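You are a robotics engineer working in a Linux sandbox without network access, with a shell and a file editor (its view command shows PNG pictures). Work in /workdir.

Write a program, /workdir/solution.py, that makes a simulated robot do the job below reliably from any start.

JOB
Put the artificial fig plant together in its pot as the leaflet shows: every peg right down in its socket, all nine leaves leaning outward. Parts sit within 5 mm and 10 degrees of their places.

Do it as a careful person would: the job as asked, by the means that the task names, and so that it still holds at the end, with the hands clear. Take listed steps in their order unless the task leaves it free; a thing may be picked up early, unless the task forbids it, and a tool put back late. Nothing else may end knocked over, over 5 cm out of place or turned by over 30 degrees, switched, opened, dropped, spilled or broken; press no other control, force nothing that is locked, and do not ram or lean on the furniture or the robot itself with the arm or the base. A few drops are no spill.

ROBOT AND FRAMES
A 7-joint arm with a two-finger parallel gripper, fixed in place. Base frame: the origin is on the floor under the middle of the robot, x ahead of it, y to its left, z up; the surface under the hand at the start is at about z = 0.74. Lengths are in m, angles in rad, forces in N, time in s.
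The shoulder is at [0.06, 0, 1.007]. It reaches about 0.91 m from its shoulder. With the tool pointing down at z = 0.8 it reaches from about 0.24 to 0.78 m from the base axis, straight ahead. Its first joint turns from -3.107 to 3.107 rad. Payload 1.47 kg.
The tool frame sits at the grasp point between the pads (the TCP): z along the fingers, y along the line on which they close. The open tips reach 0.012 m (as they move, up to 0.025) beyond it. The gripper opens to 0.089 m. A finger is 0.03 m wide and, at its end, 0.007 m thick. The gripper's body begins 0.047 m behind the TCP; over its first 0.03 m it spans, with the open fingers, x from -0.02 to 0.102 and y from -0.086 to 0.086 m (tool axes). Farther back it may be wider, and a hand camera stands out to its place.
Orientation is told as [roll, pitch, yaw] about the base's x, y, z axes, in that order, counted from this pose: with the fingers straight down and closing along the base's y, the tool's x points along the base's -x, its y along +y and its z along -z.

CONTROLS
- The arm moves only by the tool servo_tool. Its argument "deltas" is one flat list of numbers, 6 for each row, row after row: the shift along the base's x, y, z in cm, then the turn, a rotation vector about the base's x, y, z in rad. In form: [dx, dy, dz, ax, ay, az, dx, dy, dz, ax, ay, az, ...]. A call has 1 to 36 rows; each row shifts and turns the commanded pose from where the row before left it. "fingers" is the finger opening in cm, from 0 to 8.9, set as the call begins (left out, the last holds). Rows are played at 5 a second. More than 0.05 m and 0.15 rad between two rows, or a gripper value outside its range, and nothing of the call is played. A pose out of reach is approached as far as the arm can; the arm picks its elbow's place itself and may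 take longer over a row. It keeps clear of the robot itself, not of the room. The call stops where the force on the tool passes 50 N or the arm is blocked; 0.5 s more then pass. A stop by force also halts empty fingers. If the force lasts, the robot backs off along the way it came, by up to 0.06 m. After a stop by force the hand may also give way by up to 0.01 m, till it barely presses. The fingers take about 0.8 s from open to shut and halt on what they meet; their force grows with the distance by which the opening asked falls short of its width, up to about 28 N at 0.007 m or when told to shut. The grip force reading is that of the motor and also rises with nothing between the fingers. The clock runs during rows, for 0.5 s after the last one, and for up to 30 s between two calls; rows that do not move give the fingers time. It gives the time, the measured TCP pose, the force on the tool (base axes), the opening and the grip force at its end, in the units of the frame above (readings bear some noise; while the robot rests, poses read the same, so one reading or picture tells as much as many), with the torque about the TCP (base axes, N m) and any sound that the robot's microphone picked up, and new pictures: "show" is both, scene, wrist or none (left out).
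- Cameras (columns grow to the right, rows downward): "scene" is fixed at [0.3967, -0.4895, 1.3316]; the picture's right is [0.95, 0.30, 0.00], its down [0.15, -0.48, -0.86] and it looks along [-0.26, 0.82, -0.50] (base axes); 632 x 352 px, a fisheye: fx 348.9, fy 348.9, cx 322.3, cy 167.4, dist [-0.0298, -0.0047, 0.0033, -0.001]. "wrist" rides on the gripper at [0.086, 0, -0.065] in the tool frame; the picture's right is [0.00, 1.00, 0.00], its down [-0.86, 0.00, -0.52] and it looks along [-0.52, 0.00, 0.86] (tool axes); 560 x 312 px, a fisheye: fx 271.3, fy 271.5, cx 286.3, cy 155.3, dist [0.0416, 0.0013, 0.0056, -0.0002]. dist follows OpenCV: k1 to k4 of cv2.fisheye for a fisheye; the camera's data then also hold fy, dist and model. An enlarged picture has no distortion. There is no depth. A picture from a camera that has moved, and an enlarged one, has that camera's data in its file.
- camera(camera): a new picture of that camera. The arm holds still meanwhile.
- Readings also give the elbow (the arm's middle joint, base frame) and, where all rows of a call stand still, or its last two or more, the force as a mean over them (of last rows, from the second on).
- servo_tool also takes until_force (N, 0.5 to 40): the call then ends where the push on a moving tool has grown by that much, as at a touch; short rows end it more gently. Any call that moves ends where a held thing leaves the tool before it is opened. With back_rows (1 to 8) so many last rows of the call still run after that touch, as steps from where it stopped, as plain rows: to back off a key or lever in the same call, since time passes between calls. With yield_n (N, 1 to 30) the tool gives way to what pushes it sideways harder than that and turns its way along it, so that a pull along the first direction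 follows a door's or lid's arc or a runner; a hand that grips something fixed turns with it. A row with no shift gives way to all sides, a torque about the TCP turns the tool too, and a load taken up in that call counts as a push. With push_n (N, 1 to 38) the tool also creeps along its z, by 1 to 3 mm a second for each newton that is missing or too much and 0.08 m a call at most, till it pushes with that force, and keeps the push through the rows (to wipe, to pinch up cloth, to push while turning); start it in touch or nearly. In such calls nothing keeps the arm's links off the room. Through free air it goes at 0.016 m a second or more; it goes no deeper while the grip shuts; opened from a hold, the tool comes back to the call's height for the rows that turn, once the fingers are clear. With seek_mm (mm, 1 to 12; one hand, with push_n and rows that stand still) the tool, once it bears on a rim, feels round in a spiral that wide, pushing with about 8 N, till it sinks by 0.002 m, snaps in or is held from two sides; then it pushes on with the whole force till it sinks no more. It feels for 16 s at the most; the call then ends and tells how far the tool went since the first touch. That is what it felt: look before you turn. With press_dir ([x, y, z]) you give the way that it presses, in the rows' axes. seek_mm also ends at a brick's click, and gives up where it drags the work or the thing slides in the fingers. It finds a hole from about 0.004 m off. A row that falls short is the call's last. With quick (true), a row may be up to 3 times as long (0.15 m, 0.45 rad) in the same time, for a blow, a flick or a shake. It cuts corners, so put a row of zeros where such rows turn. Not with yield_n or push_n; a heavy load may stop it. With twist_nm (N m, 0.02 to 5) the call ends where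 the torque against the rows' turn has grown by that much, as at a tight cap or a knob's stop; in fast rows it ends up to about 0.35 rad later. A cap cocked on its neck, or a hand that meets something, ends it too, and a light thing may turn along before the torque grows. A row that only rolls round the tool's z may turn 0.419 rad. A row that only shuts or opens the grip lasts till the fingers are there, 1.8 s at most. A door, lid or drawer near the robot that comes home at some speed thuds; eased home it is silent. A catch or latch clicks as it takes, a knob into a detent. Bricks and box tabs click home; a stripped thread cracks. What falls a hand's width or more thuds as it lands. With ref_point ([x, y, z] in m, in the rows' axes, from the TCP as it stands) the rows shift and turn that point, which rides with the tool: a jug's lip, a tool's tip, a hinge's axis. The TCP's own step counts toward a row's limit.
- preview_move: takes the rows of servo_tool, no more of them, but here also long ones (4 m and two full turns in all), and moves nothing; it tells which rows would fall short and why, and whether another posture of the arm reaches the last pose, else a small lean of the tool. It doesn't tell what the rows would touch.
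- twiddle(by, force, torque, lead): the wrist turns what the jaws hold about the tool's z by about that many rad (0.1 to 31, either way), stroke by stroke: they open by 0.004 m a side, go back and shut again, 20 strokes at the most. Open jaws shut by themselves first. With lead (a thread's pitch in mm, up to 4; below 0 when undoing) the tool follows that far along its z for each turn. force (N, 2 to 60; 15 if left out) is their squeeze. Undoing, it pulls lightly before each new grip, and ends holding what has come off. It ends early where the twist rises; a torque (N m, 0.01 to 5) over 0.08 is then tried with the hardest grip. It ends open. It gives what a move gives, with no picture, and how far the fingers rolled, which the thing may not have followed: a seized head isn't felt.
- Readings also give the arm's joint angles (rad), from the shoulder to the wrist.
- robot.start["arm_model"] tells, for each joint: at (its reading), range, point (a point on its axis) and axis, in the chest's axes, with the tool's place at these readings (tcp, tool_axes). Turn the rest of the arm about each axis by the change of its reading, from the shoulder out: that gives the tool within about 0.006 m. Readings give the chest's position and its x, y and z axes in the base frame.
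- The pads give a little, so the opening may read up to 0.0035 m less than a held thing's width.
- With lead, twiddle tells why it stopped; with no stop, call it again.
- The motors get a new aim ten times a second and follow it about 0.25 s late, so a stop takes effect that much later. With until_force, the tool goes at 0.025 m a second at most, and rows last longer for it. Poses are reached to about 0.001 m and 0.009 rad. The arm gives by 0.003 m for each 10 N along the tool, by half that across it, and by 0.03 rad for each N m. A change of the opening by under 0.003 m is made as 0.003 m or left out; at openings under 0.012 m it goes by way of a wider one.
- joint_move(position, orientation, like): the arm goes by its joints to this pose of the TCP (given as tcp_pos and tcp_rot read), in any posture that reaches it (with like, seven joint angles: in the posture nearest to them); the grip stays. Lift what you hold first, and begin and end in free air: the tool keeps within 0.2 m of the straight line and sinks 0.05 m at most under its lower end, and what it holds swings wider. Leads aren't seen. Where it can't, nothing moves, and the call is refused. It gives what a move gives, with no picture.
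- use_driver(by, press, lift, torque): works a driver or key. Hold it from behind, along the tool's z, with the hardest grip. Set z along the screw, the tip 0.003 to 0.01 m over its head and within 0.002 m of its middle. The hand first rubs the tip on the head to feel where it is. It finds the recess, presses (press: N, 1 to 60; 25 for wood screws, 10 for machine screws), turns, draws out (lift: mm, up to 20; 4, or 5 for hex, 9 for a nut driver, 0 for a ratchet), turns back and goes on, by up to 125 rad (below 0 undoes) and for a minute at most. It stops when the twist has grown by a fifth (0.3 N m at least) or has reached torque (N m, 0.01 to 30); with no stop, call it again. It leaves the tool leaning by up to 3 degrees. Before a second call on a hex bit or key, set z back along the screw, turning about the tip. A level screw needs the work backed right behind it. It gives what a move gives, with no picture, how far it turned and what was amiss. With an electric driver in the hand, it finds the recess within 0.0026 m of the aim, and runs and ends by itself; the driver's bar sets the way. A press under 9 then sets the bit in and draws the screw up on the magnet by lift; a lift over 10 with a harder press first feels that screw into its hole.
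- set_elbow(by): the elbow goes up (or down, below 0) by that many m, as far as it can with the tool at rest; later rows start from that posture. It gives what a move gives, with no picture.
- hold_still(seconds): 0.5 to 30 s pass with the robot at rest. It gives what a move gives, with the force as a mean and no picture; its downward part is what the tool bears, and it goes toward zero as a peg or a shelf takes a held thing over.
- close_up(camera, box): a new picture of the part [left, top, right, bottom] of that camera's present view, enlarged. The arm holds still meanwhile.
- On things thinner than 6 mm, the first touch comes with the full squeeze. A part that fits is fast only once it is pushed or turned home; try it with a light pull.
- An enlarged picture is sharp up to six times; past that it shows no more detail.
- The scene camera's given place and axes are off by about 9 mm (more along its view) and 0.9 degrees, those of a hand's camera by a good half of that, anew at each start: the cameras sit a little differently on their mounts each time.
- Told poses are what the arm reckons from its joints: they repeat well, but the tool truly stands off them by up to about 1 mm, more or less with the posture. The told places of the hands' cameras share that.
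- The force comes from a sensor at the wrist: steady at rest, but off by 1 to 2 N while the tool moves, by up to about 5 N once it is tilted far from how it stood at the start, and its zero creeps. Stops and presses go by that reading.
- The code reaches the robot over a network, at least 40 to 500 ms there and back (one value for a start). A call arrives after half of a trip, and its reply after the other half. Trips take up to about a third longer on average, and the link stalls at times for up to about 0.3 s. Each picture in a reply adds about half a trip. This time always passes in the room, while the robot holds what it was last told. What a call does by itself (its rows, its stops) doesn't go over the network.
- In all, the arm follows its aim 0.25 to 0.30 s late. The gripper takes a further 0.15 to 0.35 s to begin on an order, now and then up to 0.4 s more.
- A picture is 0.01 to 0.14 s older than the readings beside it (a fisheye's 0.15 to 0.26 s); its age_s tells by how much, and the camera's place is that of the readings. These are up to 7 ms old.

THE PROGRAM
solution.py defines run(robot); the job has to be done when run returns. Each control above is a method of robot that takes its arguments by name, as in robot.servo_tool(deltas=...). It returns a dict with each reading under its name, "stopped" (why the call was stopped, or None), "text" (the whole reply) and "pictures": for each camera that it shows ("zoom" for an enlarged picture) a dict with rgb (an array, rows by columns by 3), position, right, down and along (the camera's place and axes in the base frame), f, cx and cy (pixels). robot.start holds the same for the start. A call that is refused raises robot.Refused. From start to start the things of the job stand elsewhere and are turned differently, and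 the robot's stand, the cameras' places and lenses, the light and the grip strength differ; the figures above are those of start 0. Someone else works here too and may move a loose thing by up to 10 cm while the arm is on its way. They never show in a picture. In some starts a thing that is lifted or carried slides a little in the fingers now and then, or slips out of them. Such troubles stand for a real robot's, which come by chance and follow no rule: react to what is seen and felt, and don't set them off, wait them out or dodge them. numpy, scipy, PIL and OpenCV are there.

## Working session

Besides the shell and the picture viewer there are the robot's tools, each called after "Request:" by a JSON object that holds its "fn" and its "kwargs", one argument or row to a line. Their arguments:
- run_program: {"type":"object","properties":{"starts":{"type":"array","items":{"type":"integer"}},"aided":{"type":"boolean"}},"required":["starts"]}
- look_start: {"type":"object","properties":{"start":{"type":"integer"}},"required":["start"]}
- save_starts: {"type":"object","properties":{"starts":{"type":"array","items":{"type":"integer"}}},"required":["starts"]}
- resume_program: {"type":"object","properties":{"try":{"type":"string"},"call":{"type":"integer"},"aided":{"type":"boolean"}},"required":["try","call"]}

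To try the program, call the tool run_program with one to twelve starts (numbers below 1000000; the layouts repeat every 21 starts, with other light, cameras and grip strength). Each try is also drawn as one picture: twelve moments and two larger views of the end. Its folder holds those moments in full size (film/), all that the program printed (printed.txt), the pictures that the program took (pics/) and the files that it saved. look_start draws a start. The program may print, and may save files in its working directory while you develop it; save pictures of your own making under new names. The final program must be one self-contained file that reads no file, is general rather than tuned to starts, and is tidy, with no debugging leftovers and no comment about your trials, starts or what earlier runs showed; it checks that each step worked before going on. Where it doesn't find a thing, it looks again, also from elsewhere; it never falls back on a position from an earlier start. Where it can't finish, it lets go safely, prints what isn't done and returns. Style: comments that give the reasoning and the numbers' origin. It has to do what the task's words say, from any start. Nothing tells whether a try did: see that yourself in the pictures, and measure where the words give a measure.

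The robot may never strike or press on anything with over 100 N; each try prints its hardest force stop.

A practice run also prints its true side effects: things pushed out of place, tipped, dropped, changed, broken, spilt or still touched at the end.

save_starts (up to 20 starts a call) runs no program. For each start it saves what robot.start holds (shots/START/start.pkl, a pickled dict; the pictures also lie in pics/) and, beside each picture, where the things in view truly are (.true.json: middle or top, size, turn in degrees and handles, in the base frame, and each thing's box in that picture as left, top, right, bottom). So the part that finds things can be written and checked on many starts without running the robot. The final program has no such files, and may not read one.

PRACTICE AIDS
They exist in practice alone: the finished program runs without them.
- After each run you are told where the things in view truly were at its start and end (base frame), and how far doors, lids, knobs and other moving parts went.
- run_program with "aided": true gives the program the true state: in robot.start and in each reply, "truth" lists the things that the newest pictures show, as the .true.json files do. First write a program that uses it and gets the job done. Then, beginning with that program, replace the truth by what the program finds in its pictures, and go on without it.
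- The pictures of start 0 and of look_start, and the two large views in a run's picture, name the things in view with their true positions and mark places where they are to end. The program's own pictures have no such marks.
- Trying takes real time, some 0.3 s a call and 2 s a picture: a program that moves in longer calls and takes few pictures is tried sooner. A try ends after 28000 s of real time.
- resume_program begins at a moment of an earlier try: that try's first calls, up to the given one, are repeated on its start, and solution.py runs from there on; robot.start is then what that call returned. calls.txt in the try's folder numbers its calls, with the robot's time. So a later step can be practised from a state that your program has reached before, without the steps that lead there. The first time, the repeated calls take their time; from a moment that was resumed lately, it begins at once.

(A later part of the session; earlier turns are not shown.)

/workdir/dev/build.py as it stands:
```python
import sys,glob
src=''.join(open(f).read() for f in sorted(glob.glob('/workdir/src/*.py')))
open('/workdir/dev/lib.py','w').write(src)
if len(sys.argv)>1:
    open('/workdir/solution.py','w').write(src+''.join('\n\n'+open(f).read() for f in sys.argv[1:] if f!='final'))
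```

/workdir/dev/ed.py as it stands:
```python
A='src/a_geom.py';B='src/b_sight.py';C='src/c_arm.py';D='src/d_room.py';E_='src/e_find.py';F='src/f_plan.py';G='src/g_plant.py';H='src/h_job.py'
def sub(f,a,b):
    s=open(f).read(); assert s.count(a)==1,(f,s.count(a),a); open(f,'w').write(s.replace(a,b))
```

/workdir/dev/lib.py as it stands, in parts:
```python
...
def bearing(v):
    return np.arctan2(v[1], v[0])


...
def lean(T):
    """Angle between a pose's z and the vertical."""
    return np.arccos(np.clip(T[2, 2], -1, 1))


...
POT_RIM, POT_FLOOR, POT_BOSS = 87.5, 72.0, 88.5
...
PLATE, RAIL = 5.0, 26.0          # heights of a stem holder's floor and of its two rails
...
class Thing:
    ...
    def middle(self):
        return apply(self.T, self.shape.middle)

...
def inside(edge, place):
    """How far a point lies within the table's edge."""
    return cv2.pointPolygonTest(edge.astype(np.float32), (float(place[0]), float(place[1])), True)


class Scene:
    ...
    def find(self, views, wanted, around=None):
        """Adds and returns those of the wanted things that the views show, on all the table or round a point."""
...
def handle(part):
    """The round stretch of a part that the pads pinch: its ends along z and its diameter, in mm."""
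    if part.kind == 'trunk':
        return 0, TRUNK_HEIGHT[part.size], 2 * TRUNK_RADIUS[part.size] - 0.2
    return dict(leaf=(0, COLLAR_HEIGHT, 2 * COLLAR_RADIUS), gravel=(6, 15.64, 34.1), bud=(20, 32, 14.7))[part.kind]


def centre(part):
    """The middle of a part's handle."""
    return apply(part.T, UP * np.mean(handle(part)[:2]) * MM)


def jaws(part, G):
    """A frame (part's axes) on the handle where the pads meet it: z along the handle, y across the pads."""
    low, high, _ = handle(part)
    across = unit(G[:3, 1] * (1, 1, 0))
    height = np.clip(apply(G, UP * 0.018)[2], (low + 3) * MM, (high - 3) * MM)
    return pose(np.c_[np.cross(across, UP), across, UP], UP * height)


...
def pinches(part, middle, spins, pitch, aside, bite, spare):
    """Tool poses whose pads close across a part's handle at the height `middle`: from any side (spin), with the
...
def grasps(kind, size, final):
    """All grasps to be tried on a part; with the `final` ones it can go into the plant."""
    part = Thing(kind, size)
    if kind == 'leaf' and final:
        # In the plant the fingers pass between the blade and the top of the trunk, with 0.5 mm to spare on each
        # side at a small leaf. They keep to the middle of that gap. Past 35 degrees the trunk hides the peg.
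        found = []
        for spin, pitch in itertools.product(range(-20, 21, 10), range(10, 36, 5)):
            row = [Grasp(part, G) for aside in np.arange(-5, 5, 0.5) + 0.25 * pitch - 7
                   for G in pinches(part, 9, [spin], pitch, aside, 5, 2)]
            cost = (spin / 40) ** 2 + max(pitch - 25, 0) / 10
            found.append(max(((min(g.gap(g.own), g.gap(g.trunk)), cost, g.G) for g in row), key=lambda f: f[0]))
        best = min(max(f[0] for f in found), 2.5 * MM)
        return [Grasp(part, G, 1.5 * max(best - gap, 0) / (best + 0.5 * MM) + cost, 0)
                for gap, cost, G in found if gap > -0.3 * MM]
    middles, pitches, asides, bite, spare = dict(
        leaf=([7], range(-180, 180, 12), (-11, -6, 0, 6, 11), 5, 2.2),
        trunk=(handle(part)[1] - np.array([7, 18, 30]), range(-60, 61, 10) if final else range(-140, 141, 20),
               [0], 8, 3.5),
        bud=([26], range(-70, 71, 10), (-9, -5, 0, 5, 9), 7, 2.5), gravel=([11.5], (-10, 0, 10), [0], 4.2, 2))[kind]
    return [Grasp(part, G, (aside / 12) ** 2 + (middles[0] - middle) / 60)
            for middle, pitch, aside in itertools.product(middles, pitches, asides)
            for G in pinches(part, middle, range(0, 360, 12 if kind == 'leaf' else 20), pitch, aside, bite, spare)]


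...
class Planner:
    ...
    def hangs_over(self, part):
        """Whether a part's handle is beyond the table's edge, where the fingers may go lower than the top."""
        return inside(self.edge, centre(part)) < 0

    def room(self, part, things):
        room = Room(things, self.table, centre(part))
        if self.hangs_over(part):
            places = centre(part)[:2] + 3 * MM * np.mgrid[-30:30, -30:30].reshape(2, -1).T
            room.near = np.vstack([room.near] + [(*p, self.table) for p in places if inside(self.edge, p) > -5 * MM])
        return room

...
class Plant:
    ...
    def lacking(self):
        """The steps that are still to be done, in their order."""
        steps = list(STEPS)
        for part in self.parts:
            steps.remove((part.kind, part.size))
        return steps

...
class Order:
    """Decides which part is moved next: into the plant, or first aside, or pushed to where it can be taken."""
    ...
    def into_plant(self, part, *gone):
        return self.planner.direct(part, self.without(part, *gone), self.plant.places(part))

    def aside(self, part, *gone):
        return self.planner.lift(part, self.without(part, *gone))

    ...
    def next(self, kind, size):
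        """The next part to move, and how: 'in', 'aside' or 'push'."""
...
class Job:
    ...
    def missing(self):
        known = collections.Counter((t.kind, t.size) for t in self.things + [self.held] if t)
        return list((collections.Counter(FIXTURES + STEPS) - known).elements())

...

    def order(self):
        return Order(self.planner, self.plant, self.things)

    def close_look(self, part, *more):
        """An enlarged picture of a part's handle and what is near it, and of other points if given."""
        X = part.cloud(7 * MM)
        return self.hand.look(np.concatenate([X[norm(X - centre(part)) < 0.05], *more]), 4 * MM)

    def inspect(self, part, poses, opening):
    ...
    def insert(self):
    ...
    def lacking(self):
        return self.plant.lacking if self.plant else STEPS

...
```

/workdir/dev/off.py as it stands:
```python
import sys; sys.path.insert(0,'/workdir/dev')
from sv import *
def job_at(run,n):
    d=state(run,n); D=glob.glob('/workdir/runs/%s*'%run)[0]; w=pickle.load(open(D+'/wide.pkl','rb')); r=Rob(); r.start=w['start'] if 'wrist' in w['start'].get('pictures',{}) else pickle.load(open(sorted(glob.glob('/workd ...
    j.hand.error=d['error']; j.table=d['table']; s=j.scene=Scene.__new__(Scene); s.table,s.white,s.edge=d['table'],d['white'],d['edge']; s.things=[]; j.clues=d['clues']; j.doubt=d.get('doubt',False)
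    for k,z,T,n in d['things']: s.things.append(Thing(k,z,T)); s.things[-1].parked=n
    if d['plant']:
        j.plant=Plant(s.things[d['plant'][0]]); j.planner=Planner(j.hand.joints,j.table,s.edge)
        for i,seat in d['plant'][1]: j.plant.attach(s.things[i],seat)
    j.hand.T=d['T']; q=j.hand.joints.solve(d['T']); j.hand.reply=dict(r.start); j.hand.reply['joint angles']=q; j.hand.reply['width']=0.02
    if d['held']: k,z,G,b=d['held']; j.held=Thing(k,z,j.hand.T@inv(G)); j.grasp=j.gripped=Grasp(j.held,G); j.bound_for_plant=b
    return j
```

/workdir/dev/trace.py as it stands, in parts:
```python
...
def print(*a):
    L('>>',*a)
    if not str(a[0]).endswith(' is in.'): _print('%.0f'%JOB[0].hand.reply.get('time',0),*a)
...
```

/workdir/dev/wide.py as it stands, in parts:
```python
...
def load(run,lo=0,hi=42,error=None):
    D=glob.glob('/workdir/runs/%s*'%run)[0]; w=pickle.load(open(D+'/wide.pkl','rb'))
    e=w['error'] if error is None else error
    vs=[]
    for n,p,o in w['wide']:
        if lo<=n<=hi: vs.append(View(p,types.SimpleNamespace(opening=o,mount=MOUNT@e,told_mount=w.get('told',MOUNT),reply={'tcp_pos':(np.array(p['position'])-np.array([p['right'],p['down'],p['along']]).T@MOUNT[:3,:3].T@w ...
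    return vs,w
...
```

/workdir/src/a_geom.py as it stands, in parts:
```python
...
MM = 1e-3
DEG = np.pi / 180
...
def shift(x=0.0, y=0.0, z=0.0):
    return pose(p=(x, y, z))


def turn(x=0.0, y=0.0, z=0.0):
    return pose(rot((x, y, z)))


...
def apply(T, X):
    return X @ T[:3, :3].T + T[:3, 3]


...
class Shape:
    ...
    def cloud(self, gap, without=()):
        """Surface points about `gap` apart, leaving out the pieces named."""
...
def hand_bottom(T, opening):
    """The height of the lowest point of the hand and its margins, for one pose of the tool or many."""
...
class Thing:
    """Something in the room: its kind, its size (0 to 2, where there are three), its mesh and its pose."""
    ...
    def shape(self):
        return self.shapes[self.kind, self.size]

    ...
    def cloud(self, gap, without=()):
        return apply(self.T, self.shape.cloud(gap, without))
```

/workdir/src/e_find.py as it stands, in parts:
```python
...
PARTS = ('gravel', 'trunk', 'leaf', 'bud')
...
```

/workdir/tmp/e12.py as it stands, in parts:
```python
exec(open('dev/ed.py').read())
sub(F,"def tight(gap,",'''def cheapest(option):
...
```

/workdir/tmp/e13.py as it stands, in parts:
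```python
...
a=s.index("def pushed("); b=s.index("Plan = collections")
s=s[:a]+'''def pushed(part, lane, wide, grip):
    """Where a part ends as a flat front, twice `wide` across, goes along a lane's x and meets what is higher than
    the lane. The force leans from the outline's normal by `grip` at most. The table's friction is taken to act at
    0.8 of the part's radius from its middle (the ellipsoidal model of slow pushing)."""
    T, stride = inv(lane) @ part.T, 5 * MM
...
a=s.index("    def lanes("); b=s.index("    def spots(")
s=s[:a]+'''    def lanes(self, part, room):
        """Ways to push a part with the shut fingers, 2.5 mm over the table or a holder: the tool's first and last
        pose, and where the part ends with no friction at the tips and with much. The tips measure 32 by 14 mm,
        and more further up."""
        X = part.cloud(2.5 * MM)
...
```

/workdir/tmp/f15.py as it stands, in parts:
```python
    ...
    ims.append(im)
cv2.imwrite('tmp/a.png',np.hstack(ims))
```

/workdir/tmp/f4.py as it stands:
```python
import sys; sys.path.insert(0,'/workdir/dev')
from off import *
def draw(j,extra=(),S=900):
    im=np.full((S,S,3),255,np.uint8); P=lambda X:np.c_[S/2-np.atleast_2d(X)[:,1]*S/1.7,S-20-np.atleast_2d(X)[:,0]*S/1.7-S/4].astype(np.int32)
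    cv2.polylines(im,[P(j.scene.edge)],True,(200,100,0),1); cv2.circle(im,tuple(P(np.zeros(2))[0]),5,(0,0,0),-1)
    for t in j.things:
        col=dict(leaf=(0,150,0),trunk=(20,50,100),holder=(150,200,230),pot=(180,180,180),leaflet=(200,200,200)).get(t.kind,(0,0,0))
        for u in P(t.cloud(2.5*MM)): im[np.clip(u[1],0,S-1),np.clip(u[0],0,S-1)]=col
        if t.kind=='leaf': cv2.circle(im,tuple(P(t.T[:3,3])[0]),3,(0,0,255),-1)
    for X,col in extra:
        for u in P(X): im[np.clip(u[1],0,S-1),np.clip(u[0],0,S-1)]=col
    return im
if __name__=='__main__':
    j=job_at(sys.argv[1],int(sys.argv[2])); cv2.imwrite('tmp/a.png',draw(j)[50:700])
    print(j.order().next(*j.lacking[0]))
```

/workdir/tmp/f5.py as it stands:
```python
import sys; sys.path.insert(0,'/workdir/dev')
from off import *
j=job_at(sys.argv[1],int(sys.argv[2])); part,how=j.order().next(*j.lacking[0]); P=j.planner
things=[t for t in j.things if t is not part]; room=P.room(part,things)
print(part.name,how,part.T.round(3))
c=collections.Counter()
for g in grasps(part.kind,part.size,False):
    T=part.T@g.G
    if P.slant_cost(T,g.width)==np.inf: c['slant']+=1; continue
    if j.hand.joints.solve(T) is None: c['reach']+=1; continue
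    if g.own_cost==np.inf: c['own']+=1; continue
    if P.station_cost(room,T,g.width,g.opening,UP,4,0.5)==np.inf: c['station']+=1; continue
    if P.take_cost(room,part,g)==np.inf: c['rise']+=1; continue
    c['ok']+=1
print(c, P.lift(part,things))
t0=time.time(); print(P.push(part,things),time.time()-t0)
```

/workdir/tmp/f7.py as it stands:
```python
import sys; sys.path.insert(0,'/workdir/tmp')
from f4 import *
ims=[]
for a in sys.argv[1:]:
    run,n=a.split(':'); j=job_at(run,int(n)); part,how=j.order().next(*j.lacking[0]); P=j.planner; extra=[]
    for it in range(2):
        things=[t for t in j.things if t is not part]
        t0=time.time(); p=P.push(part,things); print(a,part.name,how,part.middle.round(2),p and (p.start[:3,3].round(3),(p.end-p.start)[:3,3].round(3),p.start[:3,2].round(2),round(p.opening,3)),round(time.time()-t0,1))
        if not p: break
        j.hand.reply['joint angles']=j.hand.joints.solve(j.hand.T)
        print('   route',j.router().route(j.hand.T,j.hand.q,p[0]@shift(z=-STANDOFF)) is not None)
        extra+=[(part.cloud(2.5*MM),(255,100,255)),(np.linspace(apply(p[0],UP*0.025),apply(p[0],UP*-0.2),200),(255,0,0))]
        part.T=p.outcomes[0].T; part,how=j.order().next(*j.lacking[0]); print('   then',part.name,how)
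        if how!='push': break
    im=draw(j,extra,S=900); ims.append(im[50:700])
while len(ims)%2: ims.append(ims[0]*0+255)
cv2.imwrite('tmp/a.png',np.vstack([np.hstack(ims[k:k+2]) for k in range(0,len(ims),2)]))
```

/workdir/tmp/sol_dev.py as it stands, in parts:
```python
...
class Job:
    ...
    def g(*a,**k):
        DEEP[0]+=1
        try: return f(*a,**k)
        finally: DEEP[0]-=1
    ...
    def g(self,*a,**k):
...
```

```bash
cd /workdir && cat > tmp/g1.py <<'E'
import sys; sys.path.insert(0,'/workdir/dev')
from off import *
for n in (1022,1044,1064,1103,1250,1291):
    j=job_at('046_start148',n); part=[t for t in j.things if t.kind=='bud'][0]
    gs=grasps('bud',None,False); G=np.array([g.G for g in gs])
    h=hand_bottom(part.T@G,gs[0].width)-j.table; sl=np.degrees(np.arccos(-(part.T@G)[:,2,2]))
    ok=sl<68; sg=np.degrees(np.arccos(-G[:,2,2]))
    print(n,'table',round(j.table,4),'low',round((part.cloud(2.5*MM)[:,2].min()-j.table)/MM,1),'centre',round((centre(part)[2]-j.table)/MM,1),'best h',(h[ok].max()/MM).round(1),'best h at 60',(h[ok&(sg<65)].max()/MM).round(1))
b=Thing('bud',None,turn(y=88*DEG)); b.T=shift(z=-apply(b.T,b.shape.corners)[:,2].min())@b.T; print(centre(b))
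for bite,spare in ((7,2.5),(5,2),(5,1.5),(4,1.5)):
  for pitch in (-50,-55,-60,-65,-70,-80,-90,50,55,60,65,70,80,90):
    r=[(hand_bottom(b.T@G,14.7*MM)/MM,a) for a in range(-13,14) for G in pinches(b,26,range(0,360,20),pitch,a,bite,spare) if (b.T@G)[2,2]<-0.4]
    print(bite,spare,pitch,np.round(max(r),1),end=' | ')
  print()
E
python tmp/g1.py; sed -n 330,353p src/a_geom.py; dev/lg 036_start109 "" 200 | sed -n '/PINCH bud \[ 0.449/,$p' | grep -v "fit " | head -40; grep -n "^def settle" -A22 src/*.py
```

```text
1022 table 0.7403 low -2.7 centre 5.3 best h -0.6 best h at 60 -1.2
1044 table 0.7403 low -2.4 centre 5.0 best h -1.6 best h at 60 -2.2
1064 table 0.7403 low -3.1 centre 4.2 best h -1.8 best h at 60 -2.4
1103 table 0.7403 low -5.6 centre 1.8 best h -3.6 best h at 60 -4.2
1250 table 0.7403 low -2.2 centre 5.4 best h -1.9 best h at 60 -2.5
1291 table 0.7403 low -2.0 centre 5.7 best h 0.3 best h at 60 -0.3
[0.02598416 0.         0.00740343]
7 2.5 -50 [ 3. 13.] | 7 2.5 -55 [ 2.8 12. ] | 7 2.5 -60 [ 2.9 12. ] | 7 2.5 -65 [ 2.9 12. ] | 7 2.5 -70 [ 3. 12.] | 7 2.5 -80 [ 3.2 11. ] | 7 2.5 -90 [  3.5 -11. ] | 7 2.5 50 [  3. -13.] | 7 2.5 55 [  2.8 -12. ] | 7 2.5 60 [  2.9 -12. ] | 7 2.5 65 [  2.9 -12. ] | 7 2.5 70 [  3. -12.] | 7 2.5 80 [  3.2 -11. ] | 7 2.5 90 [ 3.5 11. ] | 
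5 2 -50 [ 5. 13.] | 5 2 -55 [ 4.9 13. ] | 5 2 -60 [ 4.8 13. ] | 5 2 -65 [ 4.7 13. ] | 5 2 -70 [ 4.6 13. ] | 5 2 -80 [ 4.3 13. ] | 5 2 -90 [  4.1 -13. ] | 5 2 50 [  5. -13.] | 5 2 55 [  4.9 -13. ] | 5 2 60 [  4.8 -13. ] | 5 2 65 [  4.7 -13. ] | 5 2 70 [  4.6 -13. ] | 5 2 80 [  4.3 -13. ] | 5 2 90 [ 4.1 13. ] | 
5 1.5 -50 [ 5.4 13. ] | 5 1.5 -55 [ 5.3 13. ] | 5 1.5 -60 [ 5.3 13. ] | 5 1.5 -65 [ 5.2 13. ] | 5 1.5 -70 [ 5.1 13. ] | 5 1.5 -80 [ 4.8 13. ] | 5 1.5 -90 [  4.6 -13. ] | 5 1.5 50 [  5.4 -13. ] | 5 1.5 55 [  5.3 -13. ] | 5 1.5 60 [  5.3 -13. ] | 5 1.5 65 [  5.2 -13. ] | 5 1.5 70 [  5.1 -13. ] | 5 1.5 80 [  4.8 -13. ] | 5 1.5 90 [ 4.6 13. ] | 
4 1.5 -50 [ 5.9 13. ] | 4 1.5 -55 [ 5.8 13. ] | 4 1.5 -60 [ 5.7 13. ] | 4 1.5 -65 [ 5.6 13. ] | 4 1.5 -70 [ 5.4 13. ] | 4 1.5 -80 [ 5. 13.] | 4 1.5 -90 [  4.6 -13. ] | 4 1.5 50 [  5.9 -13. ] | 4 1.5 55 [  5.8 -13. ] | 4 1.5 60 [  5.7 -13. ] | 4 1.5 65 [  5.6 -13. ] | 4 1.5 70 [  5.4 -13. ] | 4 1.5 80 [  5. -13.] | 4 1.5 90 [ 4.6 13. ] | 
@functools.lru_cache(maxsize=64)
def hand_boxes(opening):
    """The hand's +y half as boxes: middles, half sizes, the rounding of the edges along y, and a margin."""
    h, t = opening / 2 / MM, tip_reach(opening) / MM
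    boxes = np.array([(-14.7, 14.7, h, h + 4, t - 39, t - 1.3, 2.8, 0),                              # pad
                      (-16, 16, h + 2, h + 7, t - 45, t, 4, 0), (-8, 8, h + 7, h + 13, t - 45, t - 10, 0, 0),
                      (-15, 15, h + 2, h + 17, -70, t - 39, 0, 3), (-9, 9, h, h + 33, -80, t - 50, 0, 3),  # links
                      (-7, 7, h, min(h + 53, 87), -85, t - 58, 0, 3),
                      (-20, 25, -51, 51, -80, -46, 0, 5), (-30, 33, -51, 51, -120, -80, 0, 6),       # body
                      (-45, 45, -53, 53, -260, -120, 0, 8), (-58, 0, -18, 18, -117, -79, 0, 6),
                      (74, 110, -13, 13, -97, -61, 12, 6),                                           # camera
                      (30, 65, -6, 6, -130, -96, 0, 6), (60, 95, -6, 6, -112, -78, 0, 6)]) * MM
    low, high = boxes[:, 0:6:2], boxes[:, 1:6:2]
    return (low + high) / 2, (high - low) / 2 - boxes[:, 6:7] * (1, 0, 1), boxes[:, 6], boxes[:, 7]


@functools.lru_cache(maxsize=64)
def links_shape(opening):
    """The links behind the fingers and the body, roughly: they hide most of a held leaf's blade."""
    middle, half = (part[3:7] / MM for part in hand_boxes(opening)[:2])
    return Shape([block(*np.c_[m * (1, side, 1) - h, m * (1, side, 1) + h].ravel())
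                  for m, h in zip(middle, half + (2, 0, 2)) for side in (1, -1)])


1025.5 #807 PINCH bud [ 0.449 -0.253 0.751] tilt 88 spin 180 pitch -60
1025.5 #808 servo 1 {'fingers': 0.0} p [0.4574,-0.2795,0.7747] F [0.9,1.4,1.4] w 0.0148 q [-0.74,0.63,0.01,1.73,0.28,1.21,0.31]
1026.9 #809 servo 8 {} p [0.4575,-0.2791,0.8199] F [0.4,1.6,0.9] w 0.0148 q [-0.74,0.55,0.0,1.72,0.27,1.3,0.33]
1026.9 #809 truth plastic bud [0.455,-0.268,0.799] 85
1029.1 #810 @ [-0.33,0.36,0.81] aim [-0.19,0.6,-0.22]
1029.1 #810 PARK
1029.1 #811 joint 0 {} p [0.5952,-0.2004,0.8538] F [-0.1,2.6,0.7] w 0.0148 q [-0.65,0.49,0.04,1.87,1.0,1.02,-0.68] like [0.0,0.0,-0.0,-0.0,-0.0,0.01,0.0]
1029.1 #811 truth plastic bud [0.606,-0.187,0.838] 64
1031.7 #812 joint 0 {} p [0.6488,-0.1906,0.8715] F [-1.6,3.0,0.2] w 0.0148 q [-0.57,0.43,0.08,2.02,1.72,0.73,-1.69] like [0.0,0.0,-0.0,-0.0,0.0,0.01,0.0]
1031.7 #812 truth plastic bud [0.668,-0.183,0.86] 31
1033.7 #813 joint 0 {} p [0.6107,-0.1798,0.8311] F [-1.5,1.7,0.4] w 0.0148 q [-0.44,0.36,0.08,2.18,2.42,0.45,-2.66] like [0.05,-0.0,-0.05,0.0,-0.02,0.01,0.04]
1033.7 #813 truth plastic bud [0.63,-0.18,0.819] 1
1035.6 #815 servo 3 {} p [0.6109,-0.1799,0.831] F [-1.5,1.8,0.5] w 0.0148 q [-0.44,0.36,0.08,2.18,2.42,0.45,-2.66]
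1037.0 #816 @ reset
1037.0 #817 servo 4 {'until_force': 4} p [0.6103,-0.1788,0.7909] F [-1.7,1.9,0.7] w 0.0148 q [-0.41,0.46,0.04,2.17,2.54,0.52,-2.79]
1037.0 #817 truth plastic bud [0.63,-0.179,0.778] 1
1039.4 #818 servo 7 {'until_force': 3} p [0.6104,-0.1794,0.7885] F [-1.9,2.0,1.4] w 0.0148 STOP6
1041.1 #818 LET_GO 0.0237
1041.1 #819 servo 1 {'fingers': 2.37} p [0.6104,-0.1793,0.7884] F [-1.5,2.0,0.4] w 0.0238 q [-0.44,0.47,0.06,2.17,2.55,0.52,-2.81]
1042.4 #820 servo 11 {} p [0.5724,-0.178,0.8128] F [-1.5,2.2,0.2] w 0.0238 q [-0.46,0.32,0.05,2.31,2.5,0.53,-2.77]
1045.2 #821 @ reset
1045.2 #821 TAKE bud [ 0.63 -0.181 0.758] tilt 0 True
1045.2 #822 servo 2 {} p [0.5724,-0.1779,0.8903] F [-1.7,1.9,0.7] w 0.0238 q [-0.45,0.12,0.09,2.33,2.31,0.38,-2.52]
1046.6 #823 joint 0 {} p [0.6813,-0.1098,0.9412] F [-0.8,3.1,0.5] w 0.0238 q [-0.41,0.3,0.1,2.0,1.53,0.63,-2.53] like [-0.03,0.0,0.03,-0.0,-0.01,-0.01,0.0]
1048.3 #824 joint 0 {} p [0.6992,-0.0622,0.9208] F [0.0,2.2,0.7] w 0.0238 q [-0.29,0.48,0.04,1.67,0.77,0.89,-2.54] like [0.0,0.0,0.0,0.0,0.0,-0.0,-0.0]
1050.0 #825 joint 0 {} p [0.6871,-0.1238,0.8901] F [0.3,0.2,1.2] w 0.0238 q [-0.22,0.65,0.03,1.34,-0.01,1.15,-2.54] like [-0.02,0.0,0.03,-0.0,-0.01,0.0,0.01]
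1051.7 #827 servo 4 {'fingers': 2.37} p [0.6871,-0.124,0.8848] F [0.6,0.6,1.2] w 0.0238 q [-0.22,0.66,0.03,1.35,-0.01,1.13,-2.54]
1053.2 #828 @ reset
1053.2 #829 @ [0.0,-0.01,0.0] aim [-0.0,-0.01,0.0]
1053.2 #831 servo 5 {'fingers': 2.37} p [0.63,-0.182,0.8479] F [0.2,0.1,1.1] w 0.0238 q [-0.32,0.55,0.01,1.64,-0.0,0.96,-2.66]
1055.4 #832 @ [-0.3,-0.17,0.22] aim [-0.3,-0.17,0.22]
1055.4 #833 servo 7 {'until_force': 10} p [0.6299,-0.1809,0.8187] F [0.4,0.1,1.1] w 0.0238 q [-0.32,0.59,0.02,1.66,-0.01,0.89,-2.66]
1058.0 #834 @ [-0.73,-0.59,0.18] aim [-0.42,-0.42,-0.04]
1058.0 #835 servo 5 {'until_force': 10} p [0.6302,-0.1803,0.8037] F [0.6,0.4,0.9] w 0.0238 q [-0.32,0.62,0.02,1.66,-0.02,0.87,-2.66]
1060.1 #836 @ [-0.73,-0.59,0.18] aim [-0.01,0.0,0.0]
1060.1 #836 PINCH bud [ 0.63 -0.181 0.758] tilt 0 spin -40 pitch -0
1060.1 #837 servo 1 {'fingers': 0.0} p [0.6302,-0.1803,0.8037] F [0.5,0.6,1.0] w 0.0148 q [-0.32,0.62,0.02,1.66,-0.02,0.87,-2.66]
1061.8 #838 servo 8 {} p [0.6304,-0.18,0.8491] F [0.2,0.6,1.3] w 0.0148 q [-0.32,0.55,0.02,1.63,-0.02,0.97,-2.66]
1064.0 #839 @ [-0.57,-0.29,0.39] aim [0.16,0.3,0.21]
1064.0 #839 INSERT
src/e_find.py:185:def settle(thing, views, others, reach, **how):
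src/e_find.py-186-    """Fits a loose thing that may be about `reach` from where it is thought to be."""
src/e_find.py-187-    d = reach / 2 / MM
src/e_find.py-188-    a = min(d * MM / thing.shape.radius * 1.5 / DEG, 8)
src/e_find.py-189-    level = thing.kind not in PARTS
src/e_find.py-190-    tip = 0.2 if level else min(a, 2) if lean(thing.T) < 0.1 else a
src/e_find.py-191-    return fit(thing, views, others, [d, d, min(d, 2) if level else d, tip, tip, a], reach, **how)
src/e_find.py-192-
src/e_find.py-193-
src/e_find.py-194-def recognise(grid, views, wanted, known, surplus):
src/e_find.py-195-    """Finds as many as it can of the wanted things (kinds and sizes, one entry for each), best first. Each has to
src/e_find.py-196-    agree with the pictures by `surplus` more than is enough."""
src/e_find.py-197-    wanted, found = list(wanted), []
src/e_find.py-198-    pool = [g for kind, size in dict.fromkeys(wanted) for g in guesses(grid, Thing(kind, size))]
src/e_find.py-199-    pool = [g for g in sorted(pool, key=lambda g: -g.score) if g.score > 0.15]
src/e_find.py-200-    for _ in range(len(wanted) + 6):
src/e_find.py-201-        pool = [g for g in pool if (g.kind, g.size) in wanted]
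src/e_find.py-202-        if not pool:
src/e_find.py-203-            break
src/e_find.py-204-        rivals = pool[:1]
src/e_find.py-205-        for g in pool[1:]:
src/e_find.py-206-            if len(rivals) < 5 and g.score > 0.6 * pool[0].score and shared(g, pool[0], 3 * grid.cell) > 0.4:
src/e_find.py-207-                if not any(alike(g, r, 2 * grid.cell) for r in rivals):
--
src/f_plan.py:149:def settled(part, T):
src/f_plan.py-150-    """Where a part that is let go at T, touching the table, is likely to come to rest."""
src/f_plan.py-151-    if part.kind != 'leaf' or T[2, 0] > 0:  # not a leaf, or one on its back
src/f_plan.py-152-        return T
src/f_plan.py-153-    lowest = part.shape.corners[apply(T, part.shape.corners)[:, 2].argmin()]
src/f_plan.py-154-    rest = turn(z=bearing(T[:3, 1]) - np.pi / 2) @ rests(part)[0][0]
src/f_plan.py-155-    return shift(*apply(T, lowest) - apply(rest, lowest) * (1, 1, 0)) @ rest
src/f_plan.py-156-
src/f_plan.py-157-
src/f_plan.py-158-def lies_over(upper, lower):
src/f_plan.py-159-    """Whether one thing is in the way of another being lifted."""
src/f_plan.py-160-    if norm(upper.middle - lower.middle) > upper.shape.radius + lower.shape.radius + STANDOFF:
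src/f_plan.py-161-        return False
src/f_plan.py-162-    A, B = upper.cloud(2.5 * MM), lower.cloud(2.5 * MM)
src/f_plan.py-163-    distance, k = cKDTree(A[:, :2]).query(B[:, :2])
src/f_plan.py-164-    above = (A[k, 2] - B[:, 2])[distance < 2 * MM]
src/f_plan.py-165-    return len(above) > 3 and above.mean() > 0 and above.min() < STANDOFF
src/f_plan.py-166-
src/f_plan.py-167-
src/f_plan.py-168-def on_tips(attitude, opening):
src/f_plan.py-169-    """Poses of the tool, turned from pointing down by an attitude, in which its tips stand on the origin. There are
src/f_plan.py-170-    two, half a turn apart, unless the camera would be lower than the tips in one of them."""
src/f_plan.py-171-    tools = [attitude @ turn(z=spin) @ pose(DOWN) @ shift(z=-tip_reach(opening)) for spin in (0, np.pi)]
```

```bash
cd /workdir && cat > tmp/e1.py <<'E'
exec(open('dev/ed.py').read())
sub(H,'''    def order(self):
        return Order(self.planner, self.plant, self.things)
''','''    def order(self):
        """From afar, heights may be told some mm too low; a handle that seems sunk in the table is set on it."""
        for part in self.things:
            if part.kind in PARTS and not self.planner.hangs_over(part):
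                underside = centre(part)[2] - handle(part)[2] / 2 * MM * np.sin(lean(part.T))
                part.T = shift(z=max(self.table - underside, 0)) @ part.T
        return Order(self.planner, self.plant, self.things)
''')
sub(F,"bud=([26], range(-70, 71, 10), (-9, -5, 0, 5, 9), 7, 2.5), gravel=([11.5], (-10, 0, 10), [0], 4.2, 2))[kind]",
"bud=([26], range(-70, 71, 10), (-11, -8, -4, 0, 4, 8, 11), 7, 2.5),\n        gravel=([11.5], (-10, 0, 10), [0], 4.2, 2))[kind]")
E
python tmp/e1.py && python dev/build.py && cat > tmp/g2.py <<'E'
import sys; sys.path.insert(0,'/workdir/dev')
from off import *
for n in (1002,1022,1044,1064,1085,1103,1126,1147,1250,1291):
    j=job_at('046_start148',n); t0=time.time(); part,how=j.order().next(*j.lacking[0])
    d=j.order().into_plant(part); a=j.order().aside(part)
    print(n,part.name,how,d and round(d.cost,1),a and round(a.cost,1),round(time.time()-t0,1))
E
python tmp/g2.py; cat dev/rs.py; sed -n 1,69p src/e_find.py; sed -n 207,293p src/e_find.py
```

```text
1002 bud push None None 1.4
1022 bud push None None 0.3
1044 bud push None None 0.2
1064 bud aside 5.1 3.9 0.6
1085 bud push None None 0.0
1103 bud push None None 0.3
1126 bud push None None 0.0
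1147 bud push None None 0.3
1250 bud push None None 0.0
1291 bud aside 5.8 4.4 0.6
# replays the first ring of each search after a loss, and compares with the truth
import sys; sys.path.insert(0,'/workdir/dev')
from off import *
import os
def cases():
    out=[]
    for D in sorted(glob.glob('/workdir/runs/0[2-9][0-9]*')):
        run=os.path.basename(D)
        if not os.path.exists(D+'/wide.pkl') or not os.path.exists(D+'/log.txt'): continue
        L=open(D+'/log.txt').read().split('\n'); name=None; n0=None; seen=set()
        for l in L:
            m=re.search(r'#(\d+) >> Setback: (?:the (.*) (?:slipped|has moved|had to be|did not stay)|not where it was: ([^,]*)\.)',l)
            if m: name=m[2] or m[3]; n0=None
            m=re.search(r'#(\d+) SEARCH',l)
            if m and name and n0 is None: n0=int(m[1])
            m=re.search(r'#(\d+)\s+things',l)
            if m and name and n0 is not None:
                n1=int(m[1]); tr=[t for t in truths(run,n1) if t[0]==name.replace('gravel bed','gravel bed')]
                if tr and os.path.exists(D+'/state_%d.pkl'%n1):
                    key=(name,tuple(tr[-1][1])); k=sum(key==s[0] for s in seen); seen.add((key,n0))
                    if k<3: out.append((run,n0,n1,name,tr[-1][1],tr[-1][2]))
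                name=None
    return out
def replay1(case):
    run,n0,n1,name,c,tilt=case
    j=job_at(run,n1); vs,w=load(run,n0+1,n1)
    if len(vs)<3: return None
    same=[t for t in j.things if t.name==name and not j.in_plant(t)]
    if same and len([t for t in j.things if t.name==name])==(3 if 'leaf' in name else 1): j.things.remove(same[-1])
    mid=lambda vs:np.mean([apply(v.T,UP*(v.T[2,3]-0.76)/-v.T[2,2]) for v in vs],0)
    rings=[vs[k:k+6] for k in range(0,len(vs),6)]
    vs=min((r for r in rings if len(r)>2),key=lambda r:norm(mid(r)-c))
    return j,vs,mid(vs)
if __name__=='__main__':
    for case in cases():
        run,n0,n1,name,c,tilt=case
        if not re.search(sys.argv[1],run+' '+name): continue
        try: r=replay1(case)
        except Exception as e: print(run,'ERR',e); continue
        if not r: continue
        j,vs,m=r; t0=time.time(); f=j.scene.find(vs,j.missing(),m)
        print(run,n0,name,c,tilt,'off %.2f'%norm((m-c)[:2]),'->',['%s %.0fmm tilt %.0f a %.2f s %.2f'%(t.name,norm(t.middle-c)/MM,lean(t.T)/DEG,t.agreement,t.score) for t in f],'%.0fs'%(time.time()-t0),flush=True)


# ---------------------------------------------------------------- finding things
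# Each picture is sorted into colour classes, and the pictures are cast back into a grid over the table. A thing
# shows there as a patch of its own shape; its mesh is slid over the grid, and the best places are then checked
# against the edges in the pictures.

COLOUR = dict(leaf='green', bud='green', trunk='brown', gravel='black', pot='pale', holder='wood', leaflet='pale')
# The least share of a thing's outline that has to lie on edges. Wood on wood, and white on pale blue, show few.
ENOUGH = dict(leaf=0.66, bud=0.55, trunk=0.52, gravel=0.55, pot=0.45, holder=0.4, leaflet=0.75)
PARTS = ('gravel', 'trunk', 'leaf', 'bud')
LYING = (41, 52, 62)  # degrees by which the three leaves lean when they rest on peg and blade; from their meshes
ON_BACK = (-143, -134, -125)  # the same when they rest on stalk and midrib


def table_colour(views):
    """The top is the bluest thing of any size. It fills a quarter or more of pictures from over it, and its tint
    differs by about 0.15 between light and shade."""
    pixels = np.array([cv2.blur(view.rgb.astype(np.float32), (5, 5))[::4, ::4] + 2 for view in views]).reshape(-1, 3)
    pixels = pixels[pixels[:, 2] > 40]
    warm = np.log(pixels[:, 0] / pixels[:, 2])
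    return np.median(pixels[warm < np.percentile(warm, 8) + 0.15], 0)


def classes(view, white):
    """How well each pixel fits each class, from 0 to 1. Colours count relative to the table's (`white`), which
    takes out the camera's cast; the bounds lie half way between the values measured on the things."""
    r, g, b = np.moveaxis(np.log((cv2.GaussianBlur(view.rgb.astype(np.float32), (0, 0), 0.8) + 2) / white), -1, 0)
    warm, green, bright = r - b, g - (r + b) / 2, np.float32((r + g + b) / 3)
    spot = cv2.morphologyEx(bright, cv2.MORPH_BLACKHAT, cv2.getStructuringElement(cv2.MORPH_ELLIPSE, (15, 15)))

    def over(value, bound, soft):
        return np.clip((value - bound) / (2 * soft) + 0.5, 0, 1)

    leafy, woody = over(green, 0.2, 0.08), over(warm, 0.55, 0.1)
    grey = over(warm, 0.17, 0.07) * (1 - woody) * (1 - leafy)
    yellow = over(warm + 0.15 * bright, 0.73, 0.12)  # a holder in the shade is as dark as a trunk, but warmer
    return dict(green=leafy, table=1 - over(warm, 0.17, 0.07), wood=woody * (1 - leafy),
                brown=over(warm, 0.42, 0.1) * (1 - leafy) * over(-bright, 0.25, 0.25) * (1 - yellow),
                black=grey * over(-bright, 0.75, 0.15), pale=grey * over(bright, -0.65, 0.15),
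                hole=cv2.dilate(over(spot, 0.6, 0.25), np.ones((3, 3))) * (1 - leafy))


class Grid:
    """For each cell over a stretch of table and each class, the share of the views that see that class there.
    The pixels of the fingers and of things already known do not count."""

    def __init__(self, views, white, names, known, low, high, cell, table):
        self.low, self.cell, self.table = np.asarray(low, float), cell, table
        self.count = nx, ny, nz = np.ceil((high - self.low) / cell).astype(int)
        ground = self.low[:2] + cell * np.stack(np.meshgrid(np.arange(nx), np.arange(ny)), -1)
        sums = np.zeros((len(names) + 1, nz, ny, nx), np.float32)
        for view in views:
            eye, found = view.T[:3, 3], classes(view, white)
            image = np.stack([found[name] for name in names] + [np.ones(view.rgb.shape[:2])], -1).astype(np.float32)
            image[view.handed() | view.covered(known)] = 0
            u = view.project(np.dstack([ground, np.full((ny, nx), table)])).astype(np.float32)
            near = (1 / (((ground - eye[:2]) ** 2).sum(2) + (eye[2] - table) ** 2)).astype(np.float32)
            flat = cv2.remap(image, u[..., 0], u[..., 1], cv2.INTER_LINEAR) * near[..., None] ** 1.5
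            cx, cy = (eye[:2] - self.low[:2]) / cell
            for k, z in enumerate(self.low[2] + cell * np.arange(nz)):
                s = (eye[2] - z) / (eye[2] - table)  # a higher layer is the table's picture shrunk towards the eye
                if s > 0.15:
                    layer = cv2.warpAffine(flat, np.array([[s, 0, cx - s * cx], [0, s, cy - s * cy]]), (nx, ny))
                    sums[:, k] += np.moveaxis(layer, -1, 0)
        # A view from 0.4 m weighs 16. The 6 keeps what only one view shows from counting in full.
        sums[:-1] /= sums[-1] + 6
        self.share = dict(zip(names, sums))

                if not any(alike(g, r, 2 * grid.cell) for r in rivals):
                    rivals.append(g)
        pool = [g for g in pool if not any(alike(g, r, 2 * grid.cell) for r in rivals)]
        for g in rivals:
            chosen = best_views(g, views, 4)
            g.agreement = settle(g, chosen, known + found, 2 * grid.cell, starts=16, count=200) if chosen else 0
            # A scrap of outline fits any vein or printed line: that of a part sunk in a holder, or of the leaflet
            # turned round. A true part shows half of its 200 points or more, in its best view.
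            if g.agreement and g.kind in PARTS:
                g.agreement *= min(max(len(trace.points) for trace in g.traces) / 85, 1)
            elif g.agreement and g.kind == 'leaflet':
                g.agreement *= min(sum(trace.silhouette.sum() for trace in g.traces) / 120, 1)
            # An outline may also fit by slipping onto a thing found before, or onto a smaller copy in front of it.
            twins = [t for t in known + found if COLOUR[t.kind] == COLOUR[g.kind] and t.kind != 'leaflet'
                     and norm(t.middle - g.middle) < 0.15]
            if twins and sum(in_sight(g, v, v.covered(twins)) - 0.3 * in_sight(g, v, v.handed()) for v in chosen) < 0:
                g.agreement = 0
        best = max(rivals, key=lambda g: g.agreement + 0.3 * g.score)
        if best.agreement > ENOUGH[best.kind] + surplus:
            wanted.remove((best.kind, best.size))
            found.append(best)
            pool = [g for g in pool if shared(g, best, 3 * grid.cell) < 0.5]
    return found


def inside(edge, place):
    """How far a point lies within the table's edge."""
    return cv2.pointPolygonTest(edge.astype(np.float32), (float(place[0]), float(place[1])), True)


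class Scene:
    """The table and the things known on it."""

    def __init__(self, views, table):
        self.things, self.table = [], table
        self.white = table_colour(views)
        grid = Grid(views, self.white, ['table'], [], (-1.25, -1.25, table), (1.25, 1.25, table + MM), 0.01, table)
        stand = np.hypot(*np.indices(grid.count[:2]) * grid.cell + grid.low[0]) < 0.25  # its grey may look blue
        patches = ndimage.label(ndimage.binary_opening((grid.share['table'][0] > 0.4) & ~stand, iterations=2))[0]
        areas = np.bincount(patches.ravel()) * (np.arange(patches.max() + 1) > 0)
        # The things on it may cut the top into patches; stray blue elsewhere is small or far from the largest.
        near = np.unique(patches[ndimage.distance_transform_edt(patches != areas.argmax()) < 0.25 / grid.cell])
        top = grid.places(np.argwhere(np.isin(patches, near[areas[near] * grid.cell ** 2 > 0.012])))
        self.edge = cv2.convexHull(top.astype(np.float32))[:, 0].astype(float)

    def find(self, views, wanted, around=None):
        """Adds and returns those of the wanted things that the views show, on all the table or round a point."""
        wanted, low, high = list(wanted), self.edge.min(0) - 0.06, self.edge.max(0) + 0.06
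        count = len(self.things)
        if around is not None:
            low, high = np.maximum(low, around[:2] - 0.32), np.minimum(high, around[:2] + 0.32)

        def take(grid, groups, surplus):
            for kinds in groups:
                for thing in recognise(grid, views, [w for w in wanted if w[0] in kinds], self.things, surplus):
                    wanted.remove((thing.kind, thing.size))
                    self.things.append(thing)

        if any(kind not in PARTS for kind, _ in wanted):
            grid = Grid(views, self.white, ['wood', 'pale'], self.things, np.r_[low, self.table],
                        np.r_[high, self.table + 0.28], 0.01, self.table)
            on_table = np.zeros(grid.count[1::-1], np.uint8)  # the floor is wood as well
            cv2.fillConvexPoly(on_table, ((self.edge - low) / grid.cell).round().astype(np.int32), 1)
            for share in grid.share.values():
                share *= ndimage.binary_dilation(on_table, iterations=4)
            take(grid, (['pot'], ['holder'], ['leaflet']), 0)
        # What is found in one round is masked in the next, which brings out what it half hid.
        for surplus in (0.13, 0.06, 0):
            if any(kind in PARTS for kind, _ in wanted):
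                grid = Grid(views, self.white, ['green', 'brown', 'black', 'hole'],
                            [t for t in self.things if t.kind != 'holder'], np.r_[low, self.table - 0.016],
                            np.r_[high, self.table + 0.13], 0.004, self.table)
                take(grid, (['leaf', 'bud'], ['gravel'], ['trunk']), surplus)
        return self.things[count:]

    def without(self, things):
        scene = copy.copy(self)
        scene.things = [t for t in self.things if t not in things]
        return scene

    def gone(self, thing, view):
        """Whether a fisheye picture shows that a thing is no longer where it was."""
        if in_sight(thing, view, view.handed()) < 0.6:
            return False
        trial = thing.at(thing.T)
        agrees = settle(trial, [view], [t for t in self.things if t is not thing], 4 * MM, starts=8, count=200)
        return agrees < 0.4 and sum(t.silhouette.sum() for t in trial.traces) > 50
```

```bash
cd /workdir && dev/lg 046_start150 "gravel|Setback" 160 | sed -n 1,40p | grep -v "fit " | cut -c1-160 | head -30; ls runs/046_start150 | head -30; grep -n "POT_RIM" src/a_geom.py | head -2; sed -n 289,296p src/a_geom.py
```

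```text
 0.0 #1 truth gravel bed [0.239,0.335,0.748] 0
 68.4 #61 things pot [0.384 0.419 0.783] 0; holder [0.533 0.244 0.751] 0; holder [0.121 0.622 0.75 ] 0; leaflet [0.734 0.474 0.875] 0; medium leaf [0.53 0.405 0
 108.4 #79 TAKE gravel bed [0.238 0.335 0.74 ] tilt 2 True
 130.8 #92 PINCH gravel bed [0.239 0.334 0.741] tilt 0 spin 20 pitch -0
 133.1 #94 truth gravel bed [0.239,0.335,0.793] 0
 135.6 #96 truth gravel bed [0.275,0.384,0.865] 0
 138.2 #97 truth gravel bed [0.349,0.412,0.872] 1
 140.1 #97 >> DROP gravel bed at [0.35,0.41] h 0.13 inland 0.22 axis 0.04
 140.1 #98 truth gravel bed [0.351,0.41,0.837] 1
 144.5 #100 >> Setback: the gravel bed slipped out of the fingers.
 426.1 #307 things holder [0.533 0.244 0.751] 0; holder [0.121 0.622 0.75 ] 0; leaflet [0.734 0.474 0.875] 0; medium leaf [0.53 0.405 0.746] 55; small leaf [0.3
 426.1 #307 >> Setback: not found: gravel bed.
 429.1 #308 >> Not done. Still to be put in: gravel bed,long trunk,large leaf,large leaf,large leaf,medium trunk,medium leaf,medium leaf,medium leaf,short trunk
calls.txt
film
film.png
log.txt
pics
printed.txt
solution.py
start0.pkl
state_100.pkl
state_113.pkl
state_307.pkl
state_61.pkl
state_79.pkl
v001_61_survey_pot.jpg
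v002_61_survey_holder.jpg
v003_77_gauge_pot.jpg
v004_85_take_gravel_bed.jpg
v005_88_take_gravel_bed.jpg
v006_90_take_gravel_bed.jpg
v007_92_take_gravel_bed.jpg
v008_95_pinch_gravel_bed.jpg
v009_113_review_pot.jpg
wide.pkl
206:POT_RIM, POT_FLOOR, POT_BOSS = 87.5, 72.0, 88.5
284:    return Shape([lathe([(0, 0), (42.7, 0), (52.07, POT_RIM - 1), (51.07, POT_RIM), (48.46, POT_RIM),

def gravel_shape():
    """Pieces: collar, disc. The origin is on its underside."""
    return Shape([lathe([(17.05, 6), (17.05, 15.64), (12.67, 15.64), (12.67, 0)], 32),
                  lathe([(12.67, 0), (45.3, 0), (45.3, 6), (17.05, 6)], 48)])


def holder_shape():
```

```bash
cd /workdir && for n in 1022 1044 1085 1126 1250; do timeout 200 python tmp/f5.py 046_start148 $n 2>&1 | grep -E "Counter" ; done; cat > tmp/g3.py <<'E'
import sys; sys.path.insert(0,'/workdir/dev')
from off import *
for n in (1022,1044,1064,1085,1103,1126,1250,1291):
    j=job_at('046_start148',n); j.order(); part=[t for t in j.things if t.kind=='bud'][0]
    gs=grasps('bud',None,False); G=np.array([g.G for g in gs])
    h=hand_bottom(part.T@G,gs[0].width)-j.table; sl=np.degrees(np.arccos(-(part.T@G)[:,2,2]))
    ok=sl<68; sg=np.degrees(np.arccos(-G[:,2,2]))
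    print(n,'edge',round(inside(j.scene.edge,centre(part)),3),'tilt',round(lean(part.T)/DEG),'centre',round((centre(part)[2]-j.table)/MM,1),'best h',(h[ok].max()/MM).round(1),'best h at 60',(h[ok&(sg<65)].max()/MM).round(1), 'az',round(bearing(part.T[:3,2])/DEG), 'ymin', np.degrees(np.arcsin(np.abs((part.T@G)[:,2,1]).min())).round(1))
E
python tmp/g3.py
```

```text
Counter({'slant': 1880, 'reach': 10}) None
Counter({'slant': 1886, 'reach': 4}) None
Counter({'slant': 1890}) None
Counter({'slant': 1890}) None
Counter({'slant': 1890}) None
1022 edge 0.046 tilt 87 centre 7.3 best h 2.0 best h at 60 1.7 az -39 ymin 3.3
1044 edge 0.1 tilt 89 centre 7.3 best h 1.4 best h at 60 1.1 az 12 ymin 5.6
1064 edge 0.085 tilt 88 centre 7.3 best h 2.0 best h at 60 1.7 az 59 ymin 3.4
1085 edge 0.107 tilt 87 centre 7.3 best h 0.5 best h at 60 0.2 az 96 ymin 9.7
1103 edge 0.099 tilt 94 centre 7.3 best h 2.7 best h at 60 2.4 az 35 ymin 0.2
1126 edge 0.066 tilt 88 centre 7.3 best h 0.7 best h at 60 0.4 az 66 ymin 8.6
1250 edge 0.112 tilt 88 centre 7.3 best h 0.7 best h at 60 0.4 az 104 ymin 8.7
1291 edge 0.096 tilt 87 centre 7.3 best h 2.5 best h at 60 2.2 az 133 ymin 1.1
```

```bash
cd /workdir && cat > tmp/e2.py <<'E'
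exec(open('dev/ed.py').read())
sub(H,'''        """From afar, heights may be told some mm too low; a handle that seems sunk in the table is set on it."""
        for part in self.things:
            if part.kind in PARTS and not self.planner.hangs_over(part):
                underside = centre(part)[2] - handle(part)[2] / 2 * MM * np.sin(lean(part.T))
                part.T = shift(z=max(self.table - underside, 0)) @ part.T
        return Order(self.planner, self.plant, self.things)
''','''        for part in self.things:
            if part.kind in PARTS:
                self.planner.rectify(part)
        return Order(self.planner, self.plant, self.things)
''')
sub(F,'''    def room(self, part, things):
''','''    def rectify(self, part):
        """Mends what pictures leave open, as there are only 3 mm to spare under the tips at a part that lies flat.
        From afar, its handle may seem sunk in the table. The bud is round, so it is counted as lying with its x
        upward; then two of its grasps have level jaws."""
        if part.kind == 'bud' and lean(part.T) > 45 * DEG:
            part.T = part.T @ turn(z=bearing(part.T[2, :3]))
        if not self.hangs_over(part):
            underside = centre(part)[2] - handle(part)[2] / 2 * MM * np.sin(lean(part.T))
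            part.T = shift(z=max(self.table - underside, 0)) @ part.T

    def room(self, part, things):
''')
E
python tmp/e2.py && python dev/build.py && python tmp/g2.py; python tmp/g3.py;  for n in 1002 1022 1044 1126; do timeout 200 python tmp/f7.py 046_start148:$n; done
```

```text
1002 bud push None None 1.5
1022 bud push None None 0.4
1044 bud push None None 0.4
1064 bud aside 4.1 3.2 0.5
1085 bud aside None 4.0 0.5
1103 bud push None None 0.3
1126 bud aside 4.6 3.0 0.6
1147 bud push None None 0.3
1250 bud aside None 4.4 0.5
1291 bud aside 5.9 4.2 0.8
1022 edge 0.046 tilt 87 centre 7.3 best h 2.8 best h at 60 2.5 az -39 ymin 0.0
1044 edge 0.1 tilt 89 centre 7.3 best h 2.8 best h at 60 2.5 az 12 ymin 0.0
1064 edge 0.085 tilt 88 centre 7.3 best h 2.8 best h at 60 2.5 az 59 ymin 0.0
1085 edge 0.107 tilt 87 centre 7.3 best h 2.8 best h at 60 2.5 az 96 ymin 0.0
1103 edge 0.099 tilt 94 centre 7.3 best h 2.7 best h at 60 2.4 az 35 ymin 0.0
1126 edge 0.066 tilt 88 centre 7.3 best h 2.8 best h at 60 2.5 az 66 ymin 0.0
1250 edge 0.112 tilt 88 centre 7.3 best h 2.8 best h at 60 2.5 az 104 ymin 0.0
1291 edge 0.096 tilt 87 centre 7.3 best h 2.8 best h at 60 2.5 az 133 ymin 0.0
046_start148:1002 bud push [ 0.45 -0.51  0.75] (array([ 0.446, -0.484,  0.772]), array([ 0.   , -0.065,  0.   ]), array([ 0.,  0., -1.]), 0.0) 5.5
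   route True
   then bud aside
046_start148:1022 bud push [ 0.41 -0.66  0.75] (array([ 0.423, -0.688,  0.77 ]), array([0.017, 0.063, 0.   ]), array([ 0.14, -0.23, -0.96]), 0.0) 5.6
   route True
   then bud push
046_start148:1022 bud push [ 0.42 -0.61  0.75] (array([ 0.465, -0.617,  0.769]), array([-0.065,  0.   ,  0.   ]), array([ 0.06, -0.09, -0.99]), 0.0) 5.9
   route True
   then bud in
046_start148:1044 bud push [ 0.42 -0.61  0.75] (array([ 0.466, -0.615,  0.774]), array([-0.063,  0.017,  0.   ]), array([ 0.07, -0.1 , -0.99]), 0.0) 6.4
   route True
   then bud aside
046_start148:1126 bud aside [ 0.39 -0.65  0.75] (array([ 0.389, -0.693,  0.77 ]), array([0.   , 0.065, 0.   ]), array([ 0.12, -0.2 , -0.97]), 0.0) 6.2
   route True
   then bud aside
```

```bash
cd /workdir && cat > tmp/g4.py <<'E'
import sys; sys.path.insert(0,'/workdir/dev')
from off import *
import lib
j=job_at('046_start150',307); 
old=lib.attitudes
def att(t):
    if t.kind=='gravel': return [(np.eye(4),[0,8,RAIL,POT_RIM])]
    return old(t)
for name,f in (('old',old),('new',att)):
    lib.attitudes=f
    for n0 in (114,):
        vs,w=load('046_start150',n0,n0+24); vs=vs[:6]
        j=job_at('046_start150',307); t0=time.time()
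        r=j.scene.find(vs,j.missing(),np.array([0.35,0.41,0.76]))
        print(name,len(vs),[(t.name,t.middle.round(3),round(t.agreement,2),round(t.score,2)) for t in r],time.time()-t0)
        if r: print(j.order().next('gravel',None))
cv2.imwrite('tmp/a.png',np.vstack([np.hstack([v.rgb[...,::-1] for v in vs[k:k+3]]) for k in (0,3)]))
E
python tmp/g4.py
```

```text
old 6 [] 1.7527000904083252
new 6 [] 2.252239942550659
```

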